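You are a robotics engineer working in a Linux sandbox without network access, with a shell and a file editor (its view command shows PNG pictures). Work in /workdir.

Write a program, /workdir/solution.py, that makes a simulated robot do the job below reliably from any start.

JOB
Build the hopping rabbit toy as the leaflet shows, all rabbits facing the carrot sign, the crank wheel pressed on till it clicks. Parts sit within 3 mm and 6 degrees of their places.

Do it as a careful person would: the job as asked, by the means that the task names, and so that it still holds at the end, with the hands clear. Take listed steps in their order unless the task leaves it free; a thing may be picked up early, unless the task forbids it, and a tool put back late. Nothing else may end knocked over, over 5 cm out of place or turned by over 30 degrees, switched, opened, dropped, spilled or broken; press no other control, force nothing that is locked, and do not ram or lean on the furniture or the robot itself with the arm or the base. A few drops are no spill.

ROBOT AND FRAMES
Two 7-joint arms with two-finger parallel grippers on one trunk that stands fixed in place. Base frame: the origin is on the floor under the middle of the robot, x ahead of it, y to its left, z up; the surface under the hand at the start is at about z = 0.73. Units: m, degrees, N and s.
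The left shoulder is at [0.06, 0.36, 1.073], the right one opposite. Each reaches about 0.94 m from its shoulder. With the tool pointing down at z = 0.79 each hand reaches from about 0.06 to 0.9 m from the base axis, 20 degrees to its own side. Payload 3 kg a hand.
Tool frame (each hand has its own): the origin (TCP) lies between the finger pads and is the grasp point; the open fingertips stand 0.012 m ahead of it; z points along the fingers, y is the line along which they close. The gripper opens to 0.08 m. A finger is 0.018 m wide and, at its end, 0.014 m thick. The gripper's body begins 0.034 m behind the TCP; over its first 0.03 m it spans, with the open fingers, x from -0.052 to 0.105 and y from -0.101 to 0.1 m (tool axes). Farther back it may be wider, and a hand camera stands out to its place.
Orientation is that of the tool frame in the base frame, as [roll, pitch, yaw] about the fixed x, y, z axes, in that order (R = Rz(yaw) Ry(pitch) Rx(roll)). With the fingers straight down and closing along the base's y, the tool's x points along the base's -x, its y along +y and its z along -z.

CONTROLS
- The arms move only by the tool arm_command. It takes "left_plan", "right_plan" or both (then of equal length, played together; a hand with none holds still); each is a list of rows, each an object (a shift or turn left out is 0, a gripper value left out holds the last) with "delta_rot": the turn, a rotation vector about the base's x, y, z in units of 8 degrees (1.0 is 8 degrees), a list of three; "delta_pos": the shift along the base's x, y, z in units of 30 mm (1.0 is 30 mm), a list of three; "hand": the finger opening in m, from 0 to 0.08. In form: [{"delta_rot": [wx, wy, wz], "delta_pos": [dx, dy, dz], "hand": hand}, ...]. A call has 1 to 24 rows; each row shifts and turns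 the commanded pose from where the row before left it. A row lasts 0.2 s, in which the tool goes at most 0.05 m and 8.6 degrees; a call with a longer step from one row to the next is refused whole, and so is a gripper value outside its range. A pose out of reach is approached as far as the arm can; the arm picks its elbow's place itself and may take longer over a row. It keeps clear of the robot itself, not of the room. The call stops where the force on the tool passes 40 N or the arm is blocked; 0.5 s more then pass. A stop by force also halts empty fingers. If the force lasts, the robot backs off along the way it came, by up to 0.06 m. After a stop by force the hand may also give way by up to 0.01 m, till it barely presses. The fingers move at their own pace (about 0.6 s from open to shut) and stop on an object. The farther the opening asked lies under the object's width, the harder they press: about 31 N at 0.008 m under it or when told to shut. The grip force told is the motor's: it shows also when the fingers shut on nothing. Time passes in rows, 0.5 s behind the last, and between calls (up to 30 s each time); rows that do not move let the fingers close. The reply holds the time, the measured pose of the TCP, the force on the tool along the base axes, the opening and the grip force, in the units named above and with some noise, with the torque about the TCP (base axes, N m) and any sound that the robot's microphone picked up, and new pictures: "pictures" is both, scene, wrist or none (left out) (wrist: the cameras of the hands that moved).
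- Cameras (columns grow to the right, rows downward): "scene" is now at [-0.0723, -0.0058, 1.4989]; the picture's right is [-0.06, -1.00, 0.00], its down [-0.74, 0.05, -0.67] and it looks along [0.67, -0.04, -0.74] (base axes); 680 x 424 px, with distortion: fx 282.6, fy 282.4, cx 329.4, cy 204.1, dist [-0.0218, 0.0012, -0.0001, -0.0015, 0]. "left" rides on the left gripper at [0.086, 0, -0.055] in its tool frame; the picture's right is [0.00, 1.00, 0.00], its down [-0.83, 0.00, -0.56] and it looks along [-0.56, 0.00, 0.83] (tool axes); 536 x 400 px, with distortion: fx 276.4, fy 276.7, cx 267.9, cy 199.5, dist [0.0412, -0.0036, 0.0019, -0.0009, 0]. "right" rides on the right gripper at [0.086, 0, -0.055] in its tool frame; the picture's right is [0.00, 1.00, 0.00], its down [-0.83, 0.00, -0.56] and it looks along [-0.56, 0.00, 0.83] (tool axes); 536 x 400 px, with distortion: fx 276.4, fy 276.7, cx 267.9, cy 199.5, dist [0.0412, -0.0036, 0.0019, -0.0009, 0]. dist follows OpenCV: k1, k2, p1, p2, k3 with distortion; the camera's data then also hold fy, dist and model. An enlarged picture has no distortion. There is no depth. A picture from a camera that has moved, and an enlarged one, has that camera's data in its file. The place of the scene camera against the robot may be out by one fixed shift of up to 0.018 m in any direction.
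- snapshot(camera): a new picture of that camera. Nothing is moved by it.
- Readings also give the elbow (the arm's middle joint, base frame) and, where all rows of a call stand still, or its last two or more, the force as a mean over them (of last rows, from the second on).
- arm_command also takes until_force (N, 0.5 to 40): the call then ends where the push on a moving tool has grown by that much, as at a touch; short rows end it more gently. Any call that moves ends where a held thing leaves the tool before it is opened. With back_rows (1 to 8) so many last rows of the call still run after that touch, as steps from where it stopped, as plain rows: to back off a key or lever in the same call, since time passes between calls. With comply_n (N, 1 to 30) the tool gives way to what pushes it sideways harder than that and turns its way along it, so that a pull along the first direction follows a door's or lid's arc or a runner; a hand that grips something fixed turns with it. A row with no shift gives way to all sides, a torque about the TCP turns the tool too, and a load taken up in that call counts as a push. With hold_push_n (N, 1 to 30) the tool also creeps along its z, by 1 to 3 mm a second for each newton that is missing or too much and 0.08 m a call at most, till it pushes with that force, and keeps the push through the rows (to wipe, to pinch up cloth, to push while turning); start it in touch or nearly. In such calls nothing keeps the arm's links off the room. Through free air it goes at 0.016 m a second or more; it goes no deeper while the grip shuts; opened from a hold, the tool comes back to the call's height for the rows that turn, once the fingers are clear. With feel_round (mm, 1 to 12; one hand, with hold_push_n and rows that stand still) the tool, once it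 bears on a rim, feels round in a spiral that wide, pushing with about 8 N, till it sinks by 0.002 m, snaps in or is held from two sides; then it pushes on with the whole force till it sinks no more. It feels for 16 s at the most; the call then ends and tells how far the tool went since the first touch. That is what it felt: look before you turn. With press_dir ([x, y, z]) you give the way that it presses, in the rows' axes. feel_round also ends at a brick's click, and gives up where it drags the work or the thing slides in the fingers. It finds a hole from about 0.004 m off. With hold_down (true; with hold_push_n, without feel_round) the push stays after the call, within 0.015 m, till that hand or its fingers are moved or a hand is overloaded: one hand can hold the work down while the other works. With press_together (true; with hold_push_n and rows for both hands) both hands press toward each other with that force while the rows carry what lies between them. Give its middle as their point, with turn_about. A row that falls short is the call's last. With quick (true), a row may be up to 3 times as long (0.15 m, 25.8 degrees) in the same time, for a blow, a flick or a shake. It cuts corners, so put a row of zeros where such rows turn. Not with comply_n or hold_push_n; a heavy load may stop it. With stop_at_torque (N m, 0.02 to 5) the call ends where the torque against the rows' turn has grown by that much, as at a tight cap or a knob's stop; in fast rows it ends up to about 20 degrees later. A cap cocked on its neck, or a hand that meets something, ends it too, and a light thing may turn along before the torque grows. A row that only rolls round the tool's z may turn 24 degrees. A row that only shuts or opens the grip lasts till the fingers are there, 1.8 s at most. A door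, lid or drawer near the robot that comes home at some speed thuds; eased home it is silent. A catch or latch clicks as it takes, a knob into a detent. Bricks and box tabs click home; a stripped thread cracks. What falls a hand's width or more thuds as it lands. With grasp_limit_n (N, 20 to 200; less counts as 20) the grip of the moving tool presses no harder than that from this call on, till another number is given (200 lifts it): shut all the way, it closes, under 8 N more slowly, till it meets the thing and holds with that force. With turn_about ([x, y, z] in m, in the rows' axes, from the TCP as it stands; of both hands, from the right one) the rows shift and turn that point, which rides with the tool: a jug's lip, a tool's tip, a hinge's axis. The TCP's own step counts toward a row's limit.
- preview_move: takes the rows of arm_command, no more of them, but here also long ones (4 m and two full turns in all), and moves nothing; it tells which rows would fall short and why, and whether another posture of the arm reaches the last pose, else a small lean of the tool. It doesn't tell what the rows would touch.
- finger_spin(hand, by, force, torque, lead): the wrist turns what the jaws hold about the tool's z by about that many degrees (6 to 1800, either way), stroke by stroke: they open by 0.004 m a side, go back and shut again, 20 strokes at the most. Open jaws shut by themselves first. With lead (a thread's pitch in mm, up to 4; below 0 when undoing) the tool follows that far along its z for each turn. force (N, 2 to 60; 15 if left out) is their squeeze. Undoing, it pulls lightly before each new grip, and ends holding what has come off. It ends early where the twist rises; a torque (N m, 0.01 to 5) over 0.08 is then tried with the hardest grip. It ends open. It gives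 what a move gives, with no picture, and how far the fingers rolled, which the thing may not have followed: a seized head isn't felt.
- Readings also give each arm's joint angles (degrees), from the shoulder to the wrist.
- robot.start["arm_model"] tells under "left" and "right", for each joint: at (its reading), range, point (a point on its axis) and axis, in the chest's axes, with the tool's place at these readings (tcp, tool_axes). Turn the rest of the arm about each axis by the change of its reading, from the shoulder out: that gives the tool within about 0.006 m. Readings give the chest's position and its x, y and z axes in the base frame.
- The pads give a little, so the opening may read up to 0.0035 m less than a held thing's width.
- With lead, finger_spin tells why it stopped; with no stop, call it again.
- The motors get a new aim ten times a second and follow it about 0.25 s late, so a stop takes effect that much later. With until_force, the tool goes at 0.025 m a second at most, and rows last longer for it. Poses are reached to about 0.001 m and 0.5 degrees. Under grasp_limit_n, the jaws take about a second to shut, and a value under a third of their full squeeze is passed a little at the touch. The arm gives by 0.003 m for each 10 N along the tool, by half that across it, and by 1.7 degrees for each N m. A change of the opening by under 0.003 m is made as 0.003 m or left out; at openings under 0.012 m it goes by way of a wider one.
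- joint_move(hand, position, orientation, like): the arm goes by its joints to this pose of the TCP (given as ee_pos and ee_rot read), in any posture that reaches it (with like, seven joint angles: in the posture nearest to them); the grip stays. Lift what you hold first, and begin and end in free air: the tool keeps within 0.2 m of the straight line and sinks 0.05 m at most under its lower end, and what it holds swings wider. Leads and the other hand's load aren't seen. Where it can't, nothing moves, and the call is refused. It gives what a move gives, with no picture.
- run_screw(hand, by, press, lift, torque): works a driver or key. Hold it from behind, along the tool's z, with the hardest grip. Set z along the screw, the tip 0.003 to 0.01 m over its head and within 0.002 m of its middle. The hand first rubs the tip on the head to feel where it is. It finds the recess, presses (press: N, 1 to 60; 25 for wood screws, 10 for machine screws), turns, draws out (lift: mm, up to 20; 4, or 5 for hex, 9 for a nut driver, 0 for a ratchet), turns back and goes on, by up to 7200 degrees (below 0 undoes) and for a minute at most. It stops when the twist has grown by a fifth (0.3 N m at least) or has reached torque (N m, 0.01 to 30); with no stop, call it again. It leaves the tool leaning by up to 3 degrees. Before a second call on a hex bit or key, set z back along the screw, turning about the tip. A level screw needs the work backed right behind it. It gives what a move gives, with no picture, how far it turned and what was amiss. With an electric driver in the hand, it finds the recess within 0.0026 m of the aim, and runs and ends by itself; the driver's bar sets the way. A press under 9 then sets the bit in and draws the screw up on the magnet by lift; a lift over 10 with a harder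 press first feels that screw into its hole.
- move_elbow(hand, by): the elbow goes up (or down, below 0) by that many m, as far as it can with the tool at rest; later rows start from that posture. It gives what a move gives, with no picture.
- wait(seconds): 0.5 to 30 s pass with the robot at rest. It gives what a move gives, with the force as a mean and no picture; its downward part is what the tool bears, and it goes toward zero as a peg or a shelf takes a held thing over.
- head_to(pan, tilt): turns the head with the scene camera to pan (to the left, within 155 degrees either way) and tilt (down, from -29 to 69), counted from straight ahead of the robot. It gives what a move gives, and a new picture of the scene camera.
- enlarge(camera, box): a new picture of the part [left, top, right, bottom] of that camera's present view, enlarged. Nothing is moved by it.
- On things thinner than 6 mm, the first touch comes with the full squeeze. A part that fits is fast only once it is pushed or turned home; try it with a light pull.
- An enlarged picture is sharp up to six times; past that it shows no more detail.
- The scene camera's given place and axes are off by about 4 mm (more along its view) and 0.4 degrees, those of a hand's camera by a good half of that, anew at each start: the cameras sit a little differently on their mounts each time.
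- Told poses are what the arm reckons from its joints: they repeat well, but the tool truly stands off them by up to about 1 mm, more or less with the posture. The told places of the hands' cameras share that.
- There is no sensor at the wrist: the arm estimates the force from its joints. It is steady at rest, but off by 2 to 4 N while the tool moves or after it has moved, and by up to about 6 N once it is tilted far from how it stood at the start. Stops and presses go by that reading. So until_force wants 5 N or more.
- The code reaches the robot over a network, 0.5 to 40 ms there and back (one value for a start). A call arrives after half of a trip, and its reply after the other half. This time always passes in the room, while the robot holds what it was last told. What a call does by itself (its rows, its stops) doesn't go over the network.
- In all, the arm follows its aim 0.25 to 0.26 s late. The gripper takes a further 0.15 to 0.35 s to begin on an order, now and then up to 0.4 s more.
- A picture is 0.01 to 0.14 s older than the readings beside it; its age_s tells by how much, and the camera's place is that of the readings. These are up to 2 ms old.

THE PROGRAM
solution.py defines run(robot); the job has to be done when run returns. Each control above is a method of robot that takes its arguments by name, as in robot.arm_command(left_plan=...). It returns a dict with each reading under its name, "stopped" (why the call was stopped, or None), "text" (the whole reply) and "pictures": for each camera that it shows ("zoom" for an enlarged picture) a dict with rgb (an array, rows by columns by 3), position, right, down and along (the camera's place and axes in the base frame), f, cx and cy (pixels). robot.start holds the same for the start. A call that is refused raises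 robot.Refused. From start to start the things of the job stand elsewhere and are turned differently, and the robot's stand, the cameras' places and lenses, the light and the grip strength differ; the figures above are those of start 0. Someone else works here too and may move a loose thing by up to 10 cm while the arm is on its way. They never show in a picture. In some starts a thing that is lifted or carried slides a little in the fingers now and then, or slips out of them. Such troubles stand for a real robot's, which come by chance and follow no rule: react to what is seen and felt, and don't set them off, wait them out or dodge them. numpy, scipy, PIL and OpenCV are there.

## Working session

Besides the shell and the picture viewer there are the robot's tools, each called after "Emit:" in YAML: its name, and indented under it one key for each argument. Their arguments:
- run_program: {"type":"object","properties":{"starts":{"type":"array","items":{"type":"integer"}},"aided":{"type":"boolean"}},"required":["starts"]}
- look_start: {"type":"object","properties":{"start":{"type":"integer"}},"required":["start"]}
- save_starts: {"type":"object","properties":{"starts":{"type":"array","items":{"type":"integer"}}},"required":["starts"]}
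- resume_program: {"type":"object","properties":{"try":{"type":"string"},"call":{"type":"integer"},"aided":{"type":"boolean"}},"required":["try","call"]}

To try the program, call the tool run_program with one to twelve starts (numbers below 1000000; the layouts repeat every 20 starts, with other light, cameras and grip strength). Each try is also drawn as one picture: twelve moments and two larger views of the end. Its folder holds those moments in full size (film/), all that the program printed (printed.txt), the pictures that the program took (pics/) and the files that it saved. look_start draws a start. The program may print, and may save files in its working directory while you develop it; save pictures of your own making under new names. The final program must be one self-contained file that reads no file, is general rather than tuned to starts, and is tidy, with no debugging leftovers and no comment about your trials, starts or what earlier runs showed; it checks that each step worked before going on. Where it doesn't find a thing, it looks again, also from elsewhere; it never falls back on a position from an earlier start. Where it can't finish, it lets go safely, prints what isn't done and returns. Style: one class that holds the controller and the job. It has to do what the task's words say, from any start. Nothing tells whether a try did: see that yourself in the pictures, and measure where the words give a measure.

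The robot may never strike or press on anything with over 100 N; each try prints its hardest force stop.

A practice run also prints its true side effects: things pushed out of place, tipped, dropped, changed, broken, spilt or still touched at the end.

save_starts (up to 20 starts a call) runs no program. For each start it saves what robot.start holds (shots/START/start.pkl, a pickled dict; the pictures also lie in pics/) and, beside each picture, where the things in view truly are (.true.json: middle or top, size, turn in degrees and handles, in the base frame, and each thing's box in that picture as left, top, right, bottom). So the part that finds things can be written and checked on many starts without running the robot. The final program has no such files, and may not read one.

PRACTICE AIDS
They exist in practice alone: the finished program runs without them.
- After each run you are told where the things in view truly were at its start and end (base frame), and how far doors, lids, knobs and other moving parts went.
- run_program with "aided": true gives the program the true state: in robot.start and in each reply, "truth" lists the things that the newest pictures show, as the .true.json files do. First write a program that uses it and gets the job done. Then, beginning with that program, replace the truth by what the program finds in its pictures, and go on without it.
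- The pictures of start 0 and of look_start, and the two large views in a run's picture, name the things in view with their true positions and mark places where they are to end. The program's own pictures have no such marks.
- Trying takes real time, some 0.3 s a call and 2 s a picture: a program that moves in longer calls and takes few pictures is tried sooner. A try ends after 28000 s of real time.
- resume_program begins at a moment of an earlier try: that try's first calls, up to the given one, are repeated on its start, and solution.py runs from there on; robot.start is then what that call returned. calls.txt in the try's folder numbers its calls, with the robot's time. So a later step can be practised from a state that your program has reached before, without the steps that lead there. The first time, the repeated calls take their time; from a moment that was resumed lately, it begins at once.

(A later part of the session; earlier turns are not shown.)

```bash
cd /workdir && sed -n 1,480p src/40_job.py
```

```text
# ---------------------------------------------------------------- controller and job

# The tool's pose is meant on the part, a place's pose on its parent.
Hold = namedtuple("Hold", "name side tool width opening straight")
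Place = namedtuple("Place", "parent pose depth")
Sighting = namedtuple("Sighting", "spot guesses close_up odd")


class Setback(Exception):
    """A step did not work."""


class Failure(Exception):
    """The job can't be finished."""


class ToyBuilder:
    OTHER = {"left": "right", "right": "left"}
    OUTWARD = {"left": 1, "right": -1}
    FAST, SLOW, CREEP = 45.0, 10.0, 2.0
    TOUCH = 12.0
    CLEARANCE = 40.0
    MAT_HEIGHT = 750.0
    ATTEMPTS = 14
    SEARCH = (0, 0, 0.3, -0.3, 0.6, -0.6, 0, 0.9, -0.9, 0.3, -0.3, 1.2, -1.2)

    NEARBY = Leeway((4, 4, 2, 0.3, 0.3, 1.5), (3, 1.2, 0.6), 15, 4)
    MOVED = Leeway((4, 4, 0.3, 0.1, 0.1, 1.5), (6, 3, 1.2), 120, 30)
    IN_FINGERS = Leeway((2, 0.3, 2, 0.7, 2, 0.7), (2.5, 1, 0.4), 40, 40, ALONG_Y)
    CAMERA_ERROR = Leeway((3, 3, 3, 0.3, 0.2, 0.3), (5, 2.5, 1))

    def __init__(self, robot):
        self.robot = robot
        self.now = robot.start
        self.mount = {side: inverse(self.tool(side)) @ told_camera(robot.start["pictures"][side]) for side in self.OTHER}
        self.shoulder = {side: 1000 * np.add(robot.start["chest position"], robot.start["arm_model"][side]["point"][0])
                         for side in self.OTHER}
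        self.goal = {side: self.tool(side) for side in self.OTHER}
        self.exits = {}
        self.head = None
        self.watch = None
        self.hold = None
        self.clicked = False
        self.random = np.random.default_rng(0)
        self.shapes, self.homes = dict(SHAPES), dict(HOMES)
        self.at = {}
        self.built = ["plinth"]

    # ------------------------------------------------------------ readings and moves

    def tool(self, side):
        pose = shift(*np.multiply(self.now[side + "_ee_pos"], 1000))
        pose[:3, :3] = Rotation.from_euler("xyz", self.now[side + "_ee_rot"], degrees=True).as_matrix()
        return pose

    def gap(self, side):
        return 1000 * self.now[side + "_finger_gap"]

    def holds(self, side):
        return self.hold is not None and self.hold.side == side

    def origin(self, side):
        """The pose that the next rows count from: the last goal, unless the tool is far from it."""
        lag = offset(self.tool(side), self.goal[side])
        return self.goal[side] @ step(lag * (1.0 if np.abs(lag).max() > 1.0 else 0.3))

    def rows(self, side, path, pace, start=None):
        here = self.origin(side) if start is None else start
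        self.goal[side] = path[-1]
        return [row for leg in zip([here, *path], path) for row in rows_between(*leg, pace, 8)]

    def play(self, plans, **options):
        """Runs the rows of one hand or both; tells why they were stopped, if they were."""
        length = max(len(rows) for rows in plans.values())
        for first in range(0, length, 24):
            batch = {side + "_plan": (rows + [{}] * length)[first:min(first + 24, length)] for side, rows in plans.items()}
            self.now = self.robot.arm_command(**batch, **options)
            stopped = self.now["stopped"]
            self.clicked |= any(word in str(self.now.get("heard")) for word in ("snap", "click"))
            if stopped:
                self.now = self.robot.wait(seconds=0.5)
                self.goal = {side: self.tool(side) for side in self.OTHER}
            self.follow_hold()
            if stopped:
                return stopped
        return None

    def follow_hold(self):
        if self.hold:
            name, side, tool, width, *_ = self.hold
            self.at[name] = self.tool(side) @ inverse(tool)
            if self.gap(side) < 0.4 * width:
                self.hold = None
                self.goal = {side: self.tool(side) for side in self.OTHER}
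                raise Setback(f"the {name} slipped out of the fingers")

    def move(self, side, *path, pace=FAST, opening=None, rest=2, start=None, **options):
        rows = self.rows(side, path, pace, start) + [{}] * rest
        if opening is not None:
            rows[0] = {**rows[0], "hand": opening / 1000}
        stopped = self.play({side: rows}, **options)
        if stopped:
            raise Setback(f"the {side} arm was stopped: {stopped}")

    def nudge(self, side, way):
        """Shifts the commanded pose by just this much, wherever the tool has got to."""
        self.move(side, shift(*way) @ self.goal[side], pace=self.CREEP, rest=1, start=self.goal[side])

    def feel_down(self, side, way, pace=SLOW / 2):
        """Lowers the commanded pose by this much or till the hand touches; tells whether it did."""
        rows = self.rows(side, [raised(self.goal[side], -way)], pace, self.goal[side])
        return self.play({side: rows + [{}]}, until_force=self.TOUCH) is not None

    def set_opening(self, side, opening):
        for _ in range(3):
            if not self.play({side: [{"hand": opening / 1000}, {}]}):
                return
        raise Setback(f"the {side} fingers are held up")

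    def leave(self, side, rest=0):
        """Takes the hand slowly out of the tight place that it is in, if any."""
        if side in self.exits:
            self.move(side, shift(*self.exits.pop(side)) @ self.tool(side), pace=self.SLOW * 0.7, rest=rest)

    def rise_needed(self, side, start, goal):
        """How far the straight way between two poses must be lifted to clear everything."""
        points, carried = [HAND_UNDERSIDE, cube((0, 0, 5), np.array([9, self.gap(side) / 2 + 15, 6]))], None
        if self.holds(side):
            carried = self.hold.name
            part = carry(inverse(self.hold.tool), self.shapes[carried].corners)
            points += [part + (12 - self.CLEARANCE) * pose[2, :3] for pose in (start, goal)]
        spin = rotation_vector(goal @ inverse(start))
        swept = np.vstack([carry(shift(*(start + share * (goal - start))[:3, 3]) @ turn(*share * spin)
                                 @ shift(*-start[:3, 3]) @ start, np.vstack(points)) for share in np.linspace(0, 1, 40)])
        rise = self.MAT_HEIGHT + 25 - swept[:, 2].min()
        for name in set(self.at) - {carried}:
            corners = self.corners(name)
            over = ((swept > corners.min(0) - 20) & (swept < corners.max(0) + 20))[:, :2].all(1)
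            if over.any():
                rise = max(rise, corners[:, 2].max() + 12 - swept[over, 2].min())
        return max(rise, 0.0)

    def way(self, side, here, goal):
        """Up, across and down."""
        height = min(max(here[2, 3], goal[2, 3]), self.MAT_HEIGHT + 230)
        start, end = (raised(pose, max(height - pose[2, 3], 0)) for pose in (here, goal))
        stops = [start, end]
        if abs(heading(start @ aimed(0)) - heading(end @ aimed(0))) > 135:
            stops.insert(1, shift(*(start + end)[:3, 3] / 2) @ aimed(0))
        rise = max(self.rise_needed(side, *leg) for leg in zip(stops, stops[1:]))
        stops = [raised(pose, rise) for pose in stops]
        return [stops[0], *stops, stops[-1], goal]

    def travel(self, side, goal, **options):
        self.leave(side)
        self.unwind(side, 95)
        start = self.tool(side)
        self.move(side, *self.way(side, start, goal), **options)
        if np.abs(offset(self.tool(side), goal)).max() > 6:
            self.move(side, *self.way(side, self.tool(side), start))
            raise Setback(f"the {side} arm falls short")

    def can_travel(self, side, *goals):
        """Whether the arm's joints and the other arm let the tool go to these poses in turn."""
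        path = [self.tool(side)]
        for goal in goals:
            path += self.way(side, path[-1], goal)
        rows = [row for leg in zip(path, path[1:]) for row in rows_between(*leg, 1000, 180)]
        return f"{side} hand would fall short" not in self.robot.preview_move(**{side + "_plan": rows})

    def unwind(self, side, limit):
        """Takes an arm whose upper link has twisted past the limit back to the posture that it began in."""
        angles = side + "_joint angles"
        if abs(self.now[angles][2]) > limit:
            self.move(side, *self.way(side, self.tool(side), self.parking(side)))
            self.now = self.robot.move_elbow(hand=side, by=0.1)
            with suppress(self.robot.Refused):
                self.now = self.robot.joint_move(hand=side, position=self.now[side + "_ee_pos"],
                                                 orientation=self.now[side + "_ee_rot"], like=self.robot.start[angles])
            self.goal[side] = self.tool(side)

    def spare_spot(self, side):
        """A free spot of the table beside the mat."""
        return self.at["mat"] @ shift(-40, self.OUTWARD[side] * 490, TABLE_Z)

    def parking(self, side):
        """A pose high beside the mat, so far ahead that the upper arm stands about upright."""
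        return shift(620, self.OUTWARD[side] * 490 + (self.at["mat"][1, 3] if self.at else 0), 1100) @ aimed(0)

    def park(self, side):
        """Takes the hand out of the way; with a part in it, it stays low over the table."""
        self.watch = None
        goal = self.spare_spot(side) @ shift(z=200) @ aimed(0) if self.holds(side) else self.parking(side)
        if np.linalg.norm(offset(self.tool(side), goal)) > 10:
            self.travel(side, goal, rest=0)
            self.unwind(side, 95 if self.holds(side) else 40)

    def make_room(self, side):
        self.leave(side)
        self.park(self.OTHER[side])

    # ------------------------------------------------------------ where things are

    def corners(self, *names):
        return np.vstack([carry(self.at[name], self.shapes[name].corners) for name in names])

    def around(self, *names):
        """Everything but these things."""
        return [(self.shapes[name], pose) for name, pose in self.at.items() if name not in names]

    def obstacles(self, *names):
        return [(TABLE, self.at["mat"]), (LEAFLET, self.at["mat"]), *self.around(*names)]

    def wrist(self, side, tool):
        """Where the arm's wrist is with the tool at this pose."""
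        flange = tool[:3, 3] - 207 * tool[:3, 2]
        arm = self.shoulder[side] - flange
        return flange + 88 * unit(arm - tool[:3, 2] * (arm @ tool[:3, 2]))

    def hand(self, side, tool=None, gap=None):
        tool, gap = self.tool(side) if tool is None else tool, gap or self.gap(side)
        return [(HAND, tool), (fingers(gap), tool), (WRIST, shift(*self.wrist(side, tool)))]

    def seat(self, name):
        part = PARTS[name]
        pose = shift(*np.subtract(part.seat, PARTS[part.parent].seat if part.parent in PARTS else 0))
        lift = 0.0
        if part.kind is RABBITS:
            x, y, z = carry(inverse(self.at["plinth"]), self.corners("cam shaft")).T
            lift = z[(abs(x) < 3) & (abs(y - part.seat[1]) < 10)].max(initial=part.seat[2]) - part.seat[2]
        return Place(part.parent, raised(pose, lift), part.depth - lift)

    def pose_of(self, place):
        return self.at[place.parent] @ place.pose

    def landmarks(self, place):
        """The things that a place is measured by."""
        if place.parent == "mat":
            return ["mat"]
        return [name for name in self.built if name.endswith(("deck", "guide"))] or self.built

    def sits_at(self, name, place, along=2.5):
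        kind = PARTS[name].kind
        limits = 2.5, along, 9 if kind is RABBITS else 2.5, 5, 180 if kind.form == "round" else 5, 5
        return any((np.abs(offset(self.at[name] @ twin, self.pose_of(place))) < limits).all() for twin in kind.twins)

    def unroll_shaft(self):
        """Takes the shaft's roll into its shape, since it may lie in the walls any way round."""
        pose = self.at["cam shaft"]
        roll = turn(y=np.degrees(np.arctan2(-pose[2, 0], pose[2, 2])))
        self.shapes["cam shaft"] = joined((self.shapes["cam shaft"], roll))
        self.at["cam shaft"] = pose @ inverse(roll)

    # ------------------------------------------------------------ looking

    def look(self, side, *close_ups):
        """The hand camera's picture, and an enlarged one around each set of points."""
        tool = self.tool(side)
        camera, scene = tool @ self.mount[side], [(fingers(self.gap(side)), tool), *self.hand(self.OTHER[side])]
        views = [as_view(self.robot.snapshot(camera=side)["pictures"][side], camera, scene)]
        for points in close_ups:
            box = box_around(views[0], points)
            if box:
                views.append(as_view(self.robot.enlarge(camera=side, box=box)["pictures"]["zoom"], camera, scene))
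        return views

    def look_from_head(self, points):
        """An enlarged picture of the head's camera around these points."""
        box = box_around(self.head, points, 8, 1 / 6)
        reply = self.robot.enlarge(camera="scene", box=box) if box else self.robot.snapshot(camera="scene")
        return as_view(reply["pictures"]["zoom" if box else "scene"], self.head.camera, self.hand("left") + self.hand("right"))

    def facing(self, side, target, yaw, lean, distance=330):
        """The tool's pose from which the hand's camera looks at the target."""
        camera = aimed(yaw, lean) @ self.mount[side]
        return shift(*(target - camera[:3, 3] - distance * camera[:3, 2])) @ aimed(yaw, lean)

    def misplacement(self, names, views, leeway, frame=None, least=FOUND):
        """The move that takes these things, as one, to where the views show them; the leeway is the frame's."""
        frame = self.at[names[0]] if frame is None else frame
        thing = joined(*[(self.shapes[name], inverse(frame) @ self.at[name]) for name in names])
        found = find(thing, frame, views, self.around(*names), leeway)
        if found.match < least:
            raise Setback(f"the {names[0]} is not where it should be")
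        return found.pose @ inverse(frame)

    def measure(self, names, views, leeway, along=(), **options):
        """Measures these things as one; some others may go along with them."""
        change = self.misplacement(names, views, leeway, **options)
        for name in {*names, *along}:
            self.at[name] = change @ self.at[name]

    def measure_place(self, place, views):
        along = () if place.parent == "mat" else self.built
        self.measure(self.landmarks(place), views, self.NEARBY, along, least=0.45)

    def set_right(self, view, names, leeway=CAMERA_ERROR, **options):
        """The view with its camera moved so that it sees these things where they are known to be."""
        return view._replace(camera=inverse(self.misplacement(names, [view], leeway, **options)) @ view.camera)

    def post_watch(self, place):
        """Brings the free hand to where it sees the held part's face, which the holding hand sees edge on."""
        holder = self.hold.side
        side, across = self.OTHER[holder], heading(self.tool(holder) @ aimed(0)) + 90
        target = raised(self.pose_of(place), place.depth + 55)[:3, 3]
        posts = [self.facing(side, target, across + back + aside, 25) for back in (0, 180) for aside in (-30, 30)]
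        crowd = self.obstacles() + [body for height in (0, -50) for body in self.hand(holder, raised(self.tool(holder), height))]
        for post in sorted(posts, key=lambda pose: np.linalg.norm(pose[:3, 3] - self.shoulder[side])):
            free = self.strain(side, post, 0) < np.inf and not collide(self.hand(side, post @ shift(-20, 0, 20), 80), crowd)
            if free and self.can_travel(side, post):
                self.travel(side, post, opening=80)
                self.watch = side, place
                return

    def watch_views(self, name):
        """The watching hand's close-up of the part and its place, if that hand is at its post."""
        if self.watch is None:
            return []
        side, place = self.watch
        mouth = raised(self.pose_of(place), place.depth)[:3, 3]
        view = self.look(side, np.vstack([self.corners(name), cube(mouth, np.array([45, 45, 10]))]))[-1]
        return [self.set_right(view, self.landmarks(place), frame=shift(*mouth))]

    def measure_held(self, views):
        name, side, before, *_ = self.hold
        self.measure([name], self.watch_views(name) + views, self.IN_FINGERS, frame=self.tool(side))
        self.hold = self.hold._replace(tool=inverse(self.at[name]) @ self.tool(side))
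        if np.abs(offset(self.hold.tool, before)).max() > 8:
            raise Setback(f"the {name} has slid in the fingers")

    def aim(self, place):
        """Measures the place and the held part in the same pictures."""
        views = self.look(self.hold.side, cube(raised(self.pose_of(place), place.depth + 10)[:3, 3], 30))
        self.measure_place(place, views)
        self.measure_held(views)

    def check(self, name, place, views, along=2.5):
        """Measures a part that should sit at this place."""
        kind = PARTS[name].kind
        roll = 10 if kind.form == "round" else 1.5
        self.measure([name], views, Leeway((1.5, 2, 2, 1.5, roll, 1.5), (4, 2, 0.8), 14, 4 * roll, kind.shape.prisms[-1].frame))
        if not self.sits_at(name, place, along):
            raise Setback(f"the {name} does not sit right")
        if kind is SHAFTS:
            self.unroll_shaft()
        elif kind is not CRANKS:
            self.at[name] = self.pose_of(place)

    # ------------------------------------------------------------ finding the kit

    def calibrate(self, side):
        """Finds where the camera sits on the hand from its view of the open fingers."""
        tool, pads = self.tool(side), pad_edges(self.gap(side))
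        halves = [carry(tool, pads.corners[pads.corners[:, 1] * sign > 0]) for sign in (1, -1)]
        views = [view._replace(scene=()) for view in self.look(side, *halves)]
        guesses = search(pads, [raised(tool, height) for height in (-4, -2, 0, 2, 4)], views[0], 8, grain=0.3)
        black = np.array([(9, sign * (self.gap(side) / 2 + 7.5), z) for sign in (1, -1) for z in (-2, 2, 6)])
        fits = [fit(pads, guess, views, (3, 3, 3, 0.25, 0.25, 0.25), spans=(1.5, 0.6, 0.25), prior=tool)
                for guess in guesses]
        found = max(fits, key=lambda each: each.match - colour_at(views[0], carry(each.pose, black)).mean() / 200)
        if found.match > FOUND:
            self.mount[side] = inverse(found.pose) @ views[0].camera

    def survey(self, picture):
        """Finds the mat with the kit on it, first in the head's picture, then from both hands."""
        self.head = as_view(picture, told_camera(picture), self.hand("left") + self.hand("right"))
        rough, score = find_mat(self.head, self.MAT_HEIGHT)
        if score < 0.25:
            raise Setback("the mat is not in sight")
        seen = mat = levelled(fit(KIT, rough, [self.head], (20, 20, 1, 0.3, 0.3, 3), spans=(25, 12, 6)).pose)
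        self.play({side: [{"hand": 0.08}] + self.rows(side, [mat @ shift(-60, sign * 200, 230) @ aimed(0)], self.FAST) + [{}] * 3
                   for side, sign in self.OUTWARD.items()})
        for side in self.OTHER:
            self.calibrate(side)
            views = self.look(side)
            guesses = search(KIT, [mat @ turn(z=yaw) for yaw in (-2, 0, 2)], views[0], 60, count=2, grain=0.8)
            found = best_fit(KIT, guesses, views, (5, 5, 5, 0.3, 0.3, 2), [(HOLDERS, mat)], (8, 4, 2, 1))
            if found.match < 0.5:
                raise Setback("the kit is not on the mat")
            mat = levelled(found.pose)
        self.at = {name: mat @ shift(*home) for name, home in self.homes.items()}
        self.head = self.head._replace(camera=mat @ inverse(seen) @ self.head.camera)
        self.head = self.set_right(self.head, list(self.at), Leeway((25, 25, 25, 0.4, 0.4, 1), (16, 10, 6, 6)), least=0)
        self.tell_rabbits()

    def tell_rabbits(self):
        """Names the rabbits in the holders by their colours and sees which way each one faces."""
        tints = {"yellow rabbit": (0, 1, -1), "pink rabbit": (1, -1, 0), "white rabbit": (0, 0, 0)}
        view = self.look("left", self.corners(*tints))[-1]
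        seen = []
        for name in tints:
            poses = [self.at[name], self.at[name] @ turn(z=180)]
            matches = [fit(RABBIT, pose, [view], (2, 2, 1, 1, 1, 2), self.around(name), (3, 1.2)).match for pose in poses]
            colour = np.median(colour_at(view, carry(self.at[name], cube((-2.5, 0, 78), np.array([0, 6, 5])))), 0)
            seen.append((colour / colour.sum(), poses[int(matches[1] > matches[0] + 0.15)], self.homes[name]))
        for name, tint in tints.items():
            _, self.at[name], self.homes[name] = seen.pop(int(np.argmax([entry[0] @ tint for entry in seen])))

    def find_kit(self):
        pan, tilt_down = self.robot.start["head pan, tilt"]
        picture = self.robot.start["pictures"]["scene"]
        for aside in (0, 25, -25, 50, -50, 0):
            try:
                return self.survey(picture)
            except Setback as trouble:
                print(f"{trouble}; looking again")
            for side in self.OTHER:
                self.park(side)
            picture = self.robot.head_to(pan=pan + aside, tilt=tilt_down)["pictures"]["scene"]
        raise Failure("the kit was not found")

    # ------------------------------------------------------------ finding things again

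    def look_over(self, side, tool):
        self.make_room(side)
        self.travel(side, tool, opening=80)

    def nearer_hand(self, point):
        return "left" if carry(inverse(self.at["mat"]), point)[1] > 0 else "right"

    def resurvey(self, name):
        """Measures the mat and the toy anew with a free hand, since both lie loose."""
        side = self.OTHER[self.hold.side] if self.hold else self.nearer_hand(self.at[name][:3, 3])
        self.look_over(side, self.facing(side, self.at["plinth"][:3, 3], -20 * self.OUTWARD[side], 0, 380))
        views = self.look(side, self.corners(*self.built))
        self.measure(["mat", *[other for other in PARTS if other not in (name, *self.built)]], views[:1], self.MOVED, least=0.45)
        self.measure(self.built, views, self.MOVED, least=0.45)

    def lookouts(self, *targets):
        """Hands and their poses for looking at the targets, first from the front, then from the side."""
        for yaw, target in product((-25, 35, -85), targets):
            side = self.nearer_hand(target)
            tool = self.facing(side, target, yaw * self.OUTWARD[side], 0, 350)
            if self.strain(side, tool, 0) < np.inf:
                yield side, tool

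    def overview(self, side, name):
        """The hand's picture, with the camera set right by the things other than this part, and what is odd in it."""
        view = self.set_right(self.look(side)[0], [other for other in self.at if other != name], least=0)
        return view, oddness(view, self.at["mat"], self.around(name, "mat"))

    def close_up(self, side, view, name, *centres):
        half = 0.8 * bounding_ball(self.shapes[name])[1] + 20
        return self.look(side, np.vstack([cube(centre, half) for centre in centres]))[-1]._replace(camera=view.camera)

    def sightings(self, name, side, likely):
        """Where the hand's camera may be seeing the part: near one of the likely poses, or anywhere."""
        thing, others, (view, odd) = self.shapes[name], self.obstacles(name), self.overview(side, name)
        middle, radius = bounding_ball(thing)
        found = []
        for guess in likely:
            if in_frame(view, project(view, carry(guess, middle))[0], 0):
                close_up = self.close_up(side, view, name, carry(guess, middle))
                pose, match = likeliest(thing, [guess], [close_up], others)
                if match > PLAUSIBLE:
                    found.append(Sighting(carry(pose, middle), [pose, guess], close_up, odd))
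        return found + [Sighting(spot, [], self.close_up(side, view, name, spot), odd) for spot in odd_spots(odd, others, radius)]

    def confirm(self, name, sighting):
        """Looks at a sighting from elsewhere and fits the part to both views."""
        thing, others, spot = self.shapes[name], self.obstacles(name), sighting.spot
        middle, _ = bounding_ball(thing)
        sight, nearby = unit(spot - sighting.odd.camera[:3, 3]), cube(spot + [0, 0, 15], 10)

        def worth(lookout):
            eye = (lookout[1] @ self.mount[lookout[0]])[:3, 3]
            return (in_sight(nearby, eye, others).mean() + 0.1) * min(np.linalg.norm(np.cross(eye - spot, sight)), 180)

        side, tool = max(self.lookouts(spot), key=worth, default=(None, None))
        if side is None:
            return Fit(None, 0.0)
        self.look_over(side, tool)
        view, odd = self.overview(side, name)
        guesses = sighting.guesses + by_silhouettes(thing, PARTS[name].kind.twins, spot, [sighting.odd, odd], self.random)
        close_up = self.close_up(side, view, name, *[carry(guess, middle) for guess in guesses[:3]])
        best = likeliest(thing, guesses, [sighting.close_up, close_up], others).pose
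        guesses = [shift(*way * sight) @ best for way in (0, -4, 4, -8, 8)]
        if PARTS[name].kind.form == "round":
            guesses += [best @ turn(y=roll) for roll in range(20, 360, 20)]
```

```bash
cd /workdir && sed -n 481,965p src/40_job.py
```

```text
        return likeliest(thing, guesses, [sighting.close_up, close_up], others)

    def locate(self, name):
        """Seeks a part that may have fallen or been moved."""
        likely = last, seat, home = self.at[name], self.pose_of(self.seat(name)), self.at["mat"] @ shift(*self.homes[name])
        targets = [last[:3, 3] + np.clip((home - last)[:3, 3] / 2, -150, 150)]
        targets += [self.spare_spot(side)[:3, 3] for side in self.OTHER]
        for side, tool in 2 * list(self.lookouts(*[np.r_[target[:2], self.MAT_HEIGHT] for target in targets])):
            self.look_over(side, tool)
            for sighting in self.sightings(name, side, likely):
                found = self.confirm(name, sighting)
                if found.match > PLAUSIBLE:
                    poses = [found.pose @ twin for twin in PARTS[name].kind.twins]
                    self.at[name] = min(poses, key=lambda pose: np.linalg.norm(offset(pose, seat)[3:]))
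                    if name == "cam shaft":
                        self.unroll_shaft()
                    return
        raise Failure(f"the {name} was not found")

    # ------------------------------------------------------------ choosing how to take a part

    def strain(self, side, tool, rise):
        """How awkward a pose of the tool and the rise from it are for the arm."""
        lean, yaw = tilt(tool @ aimed(0)), abs(heading(tool @ aimed(0)))
        if lean > 61 or yaw > 135 or carry(tool, HAND.corners)[:, 2].min() < self.MAT_HEIGHT + TABLE_Z:
            return np.inf
        spare = 719 - max(np.linalg.norm(self.wrist(side, raised(tool, height)) - self.shoulder[side]) for height in (0, rise))
        return np.inf if spare < 2 else lean + yaw / 10 + 20 * max(12 - spare, 0)

    def has_room(self, hold, pose):
        """Whether the hand can come to the part at this pose, see it, close on it and leave it."""
        thing, others, tool = self.shapes[hold.name], self.obstacles(hold.name), pose @ hold.tool
        if collide(self.hand(hold.side, tool, hold.width + 3), [(thing, pose)]) or collide([(fingers(hold.width - 3), tool)], others):
            return False
        way_out = [raised(backed(tool, way, hold.straight), rise) for way, rise in ((0, 0), (15, 0), (35, 0), (35, 40))]
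        if any(collide(self.hand(hold.side, each, hold.opening), [*others, (thing, pose)]) for each in way_out):
            return False
        return in_sight(carry(pose, thing.corners), (tool @ self.mount[hold.side])[:3, 3], others).mean() > 0.1

    def strain_at(self, hold, place):
        if place.parent == "cam shaft":
            usual = next(self.usual_holds(hold.name, None))[1]
            if hold.side != usual.side or np.abs(offset(hold.tool, usual.tool)).max() > 8:
                return np.inf
        return self.strain(hold.side, self.pose_of(place) @ hold.tool, place.depth + self.CLEARANCE)

    def suits(self, hold, place):
        return self.strain_at(hold, place) < np.inf and self.has_room(hold, self.pose_of(place))

    def usual_holds(self, name, _):
        kind = PARTS[name].kind
        for order, grip in enumerate(kind.grips):
            for lean in range(grip.leans[0], grip.leans[1] + 1, 5):
                tool = shift(*grip.point) @ shift(z=lean / 10) @ aimed(grip.yaw, lean) @ shift(z=-GROOVE)
                yield 12 * order, Hold(name, grip.side, tool, kind.width, kind.width + 18, False)

    def all_holds(self, name, pose):
        """The usual holds, and pinches from every side with the fingertips more or less far past their point."""
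        yield from self.usual_holds(name, pose)
        for pinch, flip, angle in product(PARTS[name].kind.pinches, (0, 180), np.arange(0, 360, 7.5)):
            tool = pose @ shift(*pinch.point) @ turn(y=pinch.roll) @ aimed(pinch.yaw + flip, angle) @ shift(z=-GROOVE)
            if tool[2, 2] < -0.45:
                for side, bite in product(self.OTHER, (7, 4, 1.7)):
                    way = 10 * abs(tool[2, 0]) - 7 * tool[2, 2] - bite
                    yield 60 - 5 * bite, Hold(name, side, inverse(pose) @ backed(tool, way), pinch.width, pinch.width + 9, True)

    def within_reach(self, holds, name, pose):
        """The holds that the arms reach with the part at this pose, each with its cost and the part's pose."""
        starts = enumerate(pose @ twin for twin in PARTS[name].kind.twins)
        takes = [(cost + bool(order) + self.strain(hold.side, start @ hold.tool, 60), hold, start)
                 for order, start in starts for cost, hold in holds(name, start)]
        return [take for take in takes if take[0] < np.inf]

    def options(self, takes, place):
        """Those of the holds that get the part to the place, easiest first, each with the part's pose."""
        rated = sorted(((cost + self.strain_at(hold, place), hold, start) for cost, hold, start in takes), key=lambda take: take[0])
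        return ((hold, start) for cost, hold, start in rated
                if cost < np.inf and self.has_room(hold, self.pose_of(place)) and self.has_room(hold, start))

    def places(self, name):
        """The part's seat, then the places where it can be put down to be taken anew."""
        kind = PARTS[name].kind
        peers = [other for other in PARTS if PARTS[other].kind is kind and other != name]
        seats = [name] + [other for other in peers if other not in self.built]
        holders = [shift(*self.homes[other]) @ yaw for other in (name, *peers) if other in (name, *self.built)
                   for yaw in spun(4 if kind is RABBITS else 1)]
        spots = [inverse(self.at["mat"]) @ self.spare_spot(side) @ yaw @ turn(*rest)
                 for rest in (*kind.rests, rotation_vector(self.at[name])) for side in self.OTHER for yaw in spun(8)]
        return [*map(self.seat, seats), *[Place("mat", holder, kind.sunk) for holder in holders],
                *[Place("mat", resting(self.shapes[name], spot, TABLE_Z), 0) for spot in spots]]

    def plan(self, name):
        """A hold on the part, and the first of its places that it can be taken to and from which a way leads on."""
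        places = self.places(name)

        @cache
        def leads_on(holds, index):
            takes = self.within_reach(holds, name, self.pose_of(places[index])) if index else []
            return index == 0 or any(any(self.options(takes, places[earlier])) and leads_on(holds, earlier) for earlier in range(index))

        for holds in (self.usual_holds, self.all_holds):
            unusual = holds == self.all_holds
            for side in self.OTHER if unusual else ():
                self.park(side)
            takes = [take for take in self.within_reach(holds, name, squared(self.at[name])) if self.has_room(*take[1:])]
            for index, place in enumerate(places):
                option = next(((hold, start) for hold, start in islice(self.options(takes, place), 8) if not unusual
                               or self.can_travel(hold.side, start @ hold.tool, self.pose_of(place) @ hold.tool)), None)
                if option and leads_on(holds, index):
                    hold, self.at[name] = option
                    return hold, place
        self.make_way(name)
        raise Setback(f"no hand can take the {name} from where it was")

    def make_way(self, name):
        """Mounts the next part of the same step first; with none left, pushes this one aside."""
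        later = list(PARTS)[list(PARTS).index(name) + 1:]
        peers = [other for other in later if PARTS[other].kind is PARTS[name].kind and other not in self.built]
        if peers:
            self.mount_part(peers[0])
        else:
            self.push_aside(name)

    def push_strokes(self, name, way):
        """Hands and the ends of their strokes, lowest first, that push the part this way and touch nothing else."""
        part, others = [(self.shapes[name], self.at[name])], self.obstacles(name)
        points = carry(self.at[name], filling(self.shapes[name], 300))
        middle, along = points.mean(0), unit(way)
        in_line = np.abs(np.cross(points - middle, along)[:, 2]) < 18
        behind = middle + along * (((points[in_line] - middle) @ along).min(initial=0) - 24)
        heights = points[:, 2].min() + np.array([-1.5, 0, 1.5, 3, 6, 12, 20])
        for aside, height, lean, yaw, side in product((0, 9, -9), heights[heights < points[:, 2].max()],
                                                      (0, 20, -20, 45, -40), (0, 45, -45, 90, -90), self.OTHER):
            start = resting(fingers(0), shift(*behind + aside * np.cross(along, [0, 0, 1])) @ aimed(yaw, lean), height)
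            stroke = [shift(*share * (way + 12 * along)) @ start for share in np.linspace(0, 1, 8)]
            if (self.strain(side, start, 45) + self.strain(side, stroke[-1], 45) < np.inf
                    and not any(collide(self.hand(side, raised(tool, -1.5), 1), others) for tool in stroke)
                    and not any(collide(self.hand(side, raised(start, rise), 1), others + part) for rise in (0, 15, 35))
                    and any(collide([(fingers(0), raised(tool, 1.5))], part) for tool in stroke)):
                yield side, start, stroke[-1]

    def push_aside(self, name):
        """Pushes a part with the shut fingertips to where there is room to take it."""
        points, mat, others = carry(self.at[name], filling(self.shapes[name], 300)), self.at["mat"], self.obstacles(name)
        depth = carry(inverse(mat), points.mean(0))[0]
        for length, direction in product((50, 100, 150), self.random.permutation(spun(12))):
            way = length * (mat @ direction)[:3, 0]
            on_table = abs(depth + length * direction[0, 0]) < max(abs(depth) + 1, 140)
            free = all(inside(points + share * way + [0, 0, 4], others).mean() < 0.02 for share in np.linspace(0.2, 1, 5))
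            takes = self.within_reach(self.all_holds, name, shift(*way) @ self.at[name]) if on_table and free else []
            if any(self.has_room(hold, start) for _, hold, start in takes):
                for side, start, end in self.push_strokes(name, way):
                    self.travel(side, raised(start, 45), opening=0)
                    self.exits[side] = 0, 0, 45
                    self.move(side, raised(start, 35), start, end, pace=self.SLOW / 2, until_force=self.TOUCH)
                    self.at[name] = shift(*way) @ self.at[name]
                    return

    # ------------------------------------------------------------ handling parts

    def pick(self, hold):
        name, side = hold.name, hold.side

        def grasp(back=0):
            return backed(squared(self.at[name]) @ hold.tool, back, hold.straight)

        self.make_room(side)
        self.travel(side, grasp(45), opening=hold.opening)
        self.measure([name], self.look(side, self.corners(name)), self.NEARBY)
        self.exits[side] = (grasp(45) - grasp())[:3, 3]
        self.move(side, grasp(35), grasp(), pace=self.SLOW, until_force=self.TOUCH)
        self.measure([name], self.look(side, self.corners(name)), Leeway((1, 1, 1, 0.3, 0.3, 1), (2, 0.8)), least=0.45)
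        if np.abs(offset(grasp(), self.tool(side))[:3]).max() > 1.0:
            self.move(side, grasp())
        self.set_opening(side, 0)
        if not max(0.4 * hold.width, hold.width - 5) < self.gap(side) < hold.width + 3:
            self.set_opening(side, hold.opening)
            raise Setback(f"the fingers did not close on the {name}")
        self.hold = hold
        self.exits[side] = 0, 0, 32

    def release(self):
        hold, self.hold = self.hold, None
        tool = self.tool(hold.side)
        self.exits[hold.side] = (backed(tool, 40, hold.straight) - tool)[:3, 3]
        self.set_opening(hold.side, hold.opening)
        self.leave(hold.side, rest=2)

    def release_at(self, place):
        name, side = self.hold.name, self.hold.side
        self.release()
        views = self.look(side, self.corners(name))
        self.check(name, place, self.watch_views(name) + views)

    def carry_to(self, pose):
        self.make_room(self.hold.side)
        self.travel(self.hold.side, pose @ self.hold.tool)

    def bring(self, *poses, pace=SLOW / 2, **options):
        self.move(self.hold.side, *[pose @ self.hold.tool for pose in poses], pace=pace, **options)

    def line_up(self, pose, point):
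        """Brings a point of the held part right over its place in this pose; bobbing keeps the joints from sticking."""
        for bob in (1.5, -1.5) * 5:
            miss = (carry(pose, point) - carry(self.at[self.hold.name], point)) * [1, 1, 0]
            if (np.abs(miss @ pose[:3, :2]) < PARTS[self.hold.name].kind.within).all():
                return
            self.nudge(self.hold.side, 0.55 * miss + [0, 0, bob])

    def peck(self, pose, point, depth):
        """From over its place, lowers a point of the held part to this depth under the pose; backs off if it does not go in."""
        name, side, point = self.hold.name, self.hold.side, np.array(point, float)
        self.bring(raised(pose, 2), pace=self.CREEP)
        self.line_up(pose, point)
        way = (carry(self.at[name], point) - carry(pose, point))[2] + depth
        self.nudge(side, (0, 0, -way))
        self.measure_held(self.look(side))
        miss = carry(self.at[name], point) - carry(pose, point)
        if miss[2] < -depth / 2 and np.abs(np.r_[miss[:2], offset(self.at[name], pose)[3:]]).max() < 2.5:
            return True
        self.nudge(side, (0, 0, max(way, 2 - miss[2])))
        return False

    def insert(self, place):
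        name, side = self.hold.name, self.hold.side
        kind = PARTS[name].kind
        tight = np.eye(3)[int(kind.within[0] >= kind.within[1])]
        self.carry_to(raised(self.pose_of(place), place.depth + self.CLEARANCE))
        if kind.form == "flat":
            self.post_watch(place)
        self.aim(place)
        self.exits[side] = 0, 0, place.depth + 10
        self.bring(raised(self.pose_of(place), place.depth + 4), until_force=self.TOUCH)
        for aside in self.SEARCH:
            self.aim(place)
            if self.peck(raised(self.pose_of(place), place.depth) @ shift(*aside * tight), (0, 0, 0), 4):
                break
        else:
            raise Setback(f"the {name} does not go in")
        bottom = self.pose_of(place)[2, 3]
        if not self.feel_down(side, self.at[name][2, 3] - bottom - 3):
            self.feel_down(side, self.at[name][2, 3] - bottom + (-1.5 if kind is RABBITS else 1.5), self.CREEP)
        if self.at[name][2, 3] > bottom + (12 if kind is RABBITS else 4):
            raise Setback(f"the {name} is held up on its way in")
        self.release_at(place)

    def set_down(self, place):
        side = self.hold.side
        self.carry_to(raised(self.pose_of(place), self.CLEARANCE))
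        self.measure_held(self.look(side))
        self.exits[side] = 0, 0, self.CLEARANCE
        self.bring(raised(self.pose_of(place), 10), until_force=self.TOUCH)
        self.feel_down(side, 9.7, self.CREEP)
        self.release_at(place)

    # ------------------------------------------------------------ the crank wheel

    def push_on_brace(self):
        return float(np.dot(self.now["left_force"], self.at["cam shaft"][:3, 1]))

    def brace_shaft(self):
        """Sets the left fingers astride the shaft, behind the middle cam; tells the idle reading of the push on them."""
        def fork(back):
            return levelled(self.at["cam shaft"]) @ shift(0, CAM_Y[1] + 7.5 + back, -1) @ aimed(-90, 20) @ shift(9, 0, -10)

        self.travel("left", raised(fork(8), 45), opening=15)
        self.measure_place(self.seat("crank wheel"), self.look("left"))
        self.exits["left"] = 4 * self.at["cam shaft"][:3, 1] + [0, 0, 60]
        self.move("left", raised(fork(8), 35), fork(6), fork(0.5), pace=self.SLOW)
        return self.push_on_brace()

    def squeeze_hands(self, way):
        """Moves both hands by this much toward each other along the shaft."""
        along = self.at["cam shaft"][:3, 1]
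        self.play({side: [{"delta_pos": list(-sign * way * along / 4 / 30)}] * 4 + [{}] for side, sign in self.OUTWARD.items()})

    def fit_crank(self, place):
        def before(back, across=0.0, up=0.0):
            return self.pose_of(place) @ shift(across, -back, up)

        self.clicked = False
        self.carry_to(before(55))
        idle = self.brace_shaft()
        for across, up in ((0, 0.2), (0, 1.3), (0, -1), (1.2, 0.2), (-1.2, 0.2)):
            self.measure_held(self.look("right", self.corners("crank wheel")))
            self.exits["right"] = -45 * self.at["cam shaft"][:3, 1]
            self.bring(before(21))
            views = self.look("right", cube(before(0)[:3, 3], 22))
            self.measure_held(views)
            self.measure(["right wall"], views, Leeway((2, 2, 2, 1, 0.1, 0.3), (4, 2, 0.8, 0.4)))
            self.at["cam shaft"][2, 3] = self.at["right wall"][2, 3] + PARTS["cam shaft"].seat[2] - PARTS["right wall"].seat[2]
            self.measure(["cam shaft"], views, Leeway((1, 2, 0.01, 0.01, 0.3, 0.2), (3, 1.2, 0.5)), least=0.45)
            self.bring(before(17, across, up), before(5, across, up), pace=self.CREEP)
            if self.push_on_brace() - idle < 3:
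                break
            self.bring(before(55))
        else:
            raise Setback("the crank wheel does not go on")
        self.bring(before(0, 0, up), pace=self.CREEP)
        self.release()
        self.check("crank wheel", place, self.look("right", self.corners("crank wheel")), along=10)
        self.press_crank(idle)

    def press_crank(self, idle):
        """Presses the wheel on with the shut right fingers against the bracing left ones, till it clicks."""
        place = self.seat("crank wheel")

        def presser(back):
            return levelled(self.pose_of(place)) @ shift(0, -17 - back, 0) @ aimed(-90, -15) @ shift(-9, 0, -10)

        self.travel("right", raised(presser(16), 40), opening=0)
        self.exits["right"] = [0, 0, 30] - 25 * self.at["cam shaft"][:3, 1]
        self.move("right", raised(presser(16), 10), presser(12), presser(0), pace=self.SLOW / 2)
        way = 0.0
        while not self.clicked and way < 22 and self.push_on_brace() - idle < 31:
            self.squeeze_hands(2.0)
            way += 2.0
        self.squeeze_hands(-way - 3)
        self.leave("left")
        self.leave("right")
        self.set_opening("right", 60)
        views = self.look("right", self.corners("crank wheel"))
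        self.measure(["right wall"], views, self.NEARBY, self.built)
        self.check("crank wheel", place, views)
        if not self.clicked:
            raise Setback("the crank wheel did not click")
        self.centre_handle()

    def centre_handle(self):
        """Turns the crank's handle straight down by closing the fingers loosely round it."""
        handle = levelled(self.pose_of(self.seat("crank wheel"))) @ shift(0, -31, -14)
        tool = handle @ aimed(-90, -15) @ shift(z=-7)
        if "deck" in self.built:
            tool = handle @ aimed(90, 35) @ shift(z=-7)
        back = shift(*-45 * tool[:3, 2])
        self.travel("right", back @ tool, opening=45)
        self.exits["right"] = back[:3, 3]
        self.move("right", tool, pace=self.SLOW, until_force=self.TOUCH)
        for opening in (25, 11, 45):
            self.set_opening("right", opening)
        self.at["crank wheel"] = levelled(self.at["crank wheel"])

    # ------------------------------------------------------------ the deck

    def tab_places(self):
        """How far the tabs of the left and the right wall stand to the left of their places, seen from the head."""
        view = self.look_from_head(carry(self.at["plinth"], np.array([(0, 130, 0), (0, -150, 0), (0, 0, 130)])))
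        view = self.set_right(view, ["deck"])
        self.head = self.head._replace(camera=view.camera)
        self.measure(["plinth"], [view], Leeway((3, 3, 0.1, 0.05, 0.05, 1), (5, 2.5, 1), 15, 4), self.built)
        places = []
        for name in ("left wall", "right wall"):
            self.at[name] = self.pose_of(self.seat(name))
            tab = carry(self.at[name], np.array([0, 0, 108]))
            change = self.misplacement([name], [view], Leeway((0.2, 0.3, 0.2, 2, 0.1, 0.1), (4, 2, 1)), least=0.5)
            places.append((carry(change, tab) - tab) @ self.at[name][:3, 1])
        return places

    def fit_deck(self, place):
        """Sets the deck aslant on the left wall's tabs, then on the right wall's, then lowers it."""
        def aslant(along, y, height):
            return self.pose_of(place) @ shift(0, along + y, height) @ turn(x=-2) @ shift(y=-y)

        side = self.hold.side
        self.carry_to(aslant(0, WALL_Y, place.depth + self.CLEARANCE))
        self.measure_held(self.look(side))
        self.exits[side] = 0, 0, place.depth + 15
        self.bring(aslant(0, WALL_Y, place.depth + 9), until_force=self.TOUCH)
        for end, y in enumerate((WALL_Y, -WALL_Y)):
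            for aside in self.SEARCH:
                self.measure_held(self.look(side))
                along = self.tab_places()[end] + aside
                if self.peck(aslant(along, y, place.depth), (0, y, 0), 3.4):
                    break
            else:
                raise Setback("the deck does not go on")
        self.bring(raised(self.pose_of(place), 5), raised(self.pose_of(place), -1.5), pace=self.CREEP)
        self.release_at(place)

    # ------------------------------------------------------------ the job

    def deliver(self, place):
        if place.depth == 0:
            self.set_down(place)
        elif place.parent == "cam shaft":
            self.fit_crank(place)
        elif self.hold.name == "deck":
            self.fit_deck(place)
        else:
            self.insert(place)

    def recover(self, name, place, failures):
        """Gets the hands clear and finds things again; gives the place to try next with a part still held."""
        for side in self.OTHER:
            self.leave(side)
        if self.hold and failures > 1:
            self.resurvey(name)
        if self.hold:
            places = [each for each in (place, *self.places(name)) if failures < 3 or each.parent == "mat"]
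            place = next((each for each in places if failures < 5 and self.suits(self.hold, each)), None)
            if place:
                return place
            self.withdraw()
            self.let_go()
        self.resurvey(name)
        if name == "crank wheel" and self.clicked:
            self.at[name] = self.pose_of(self.seat(name))
        else:
            self.locate(name)
        return None

    def mount_part(self, name, failures=0):
        place = None
        for _ in range(self.ATTEMPTS):
            try:
                if failures:
                    place = self.recover(name, place, failures)
                if self.hold:
                    self.deliver(place)
                elif name == "crank wheel" and not self.clicked and self.sits_at(name, self.seat(name), along=10):
                    self.make_room("left")
                    self.press_crank(self.brace_shaft())
                elif not self.sits_at(name, self.seat(name)):
                    hold, place = self.plan(name)
                    self.pick(hold)
                    failures = 0
                    self.deliver(place)
                failures = 0
                if self.sits_at(name, self.seat(name)):
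                    self.built.append(name)
                    return
            except (Setback, self.robot.Refused) as trouble:
                print(f"{trouble}; trying again")
                failures += 1
        raise Failure(f"the {name} could not be put in its place")

    def inspect(self):
        """Looks the toy over. Figures that do not sit right no longer count as built; a turned crank is turned back."""
        self.look_over("right", self.facing("right", raised(self.at["plinth"], 90)[:3, 3], 40, 25))
        self.measure(self.built, self.look("right", self.corners(*self.built)), self.NEARBY, least=0.45)
        for name in [name for name in PARTS if name.endswith(("rabbit", "sign"))]:
            try:
                self.check(name, self.seat(name), self.look("right", self.corners(name))[-1:])
            except Setback as trouble:
                print(trouble)
                self.built.remove(name)
        self.check("crank wheel", self.seat("crank wheel"), self.look("right", self.corners("crank wheel"))[-1:])
        if abs(offset(self.at["crank wheel"], self.at["plinth"])[4]) > 5:
            self.centre_handle()

    def build(self):
        self.find_kit()
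        for doubts in range(3):
            for name in PARTS:
                if name not in self.built:
                    self.mount_part(name, doubts)
            self.inspect()
            if len(self.built) > len(PARTS):
                return

    def run(self):
        for stage in (self.build, self.withdraw, self.let_go, self.withdraw):
            try:
                stage()
            except Exception as trouble:
                print(trouble)
        missing = [name for name in PARTS if name not in self.built]
        print("Not done: " + ", ".join(missing) if missing else "The toy is built.")

    def withdraw(self):
        """Takes both hands clear, a free one first."""
        for side in self.OTHER:
            self.leave(side)
        for side in sorted(self.OTHER, key=self.holds):
            self.park(side)

    def let_go(self):
        """Puts a part that is still held down by touch, however it hangs in the fingers."""
        if self.hold:
            self.feel_down(self.hold.side, self.tool(self.hold.side)[2, 3] - self.spare_spot(self.hold.side)[2, 3] - 14)
            self.release()


def run(robot):
    ToyBuilder(robot).run()
```

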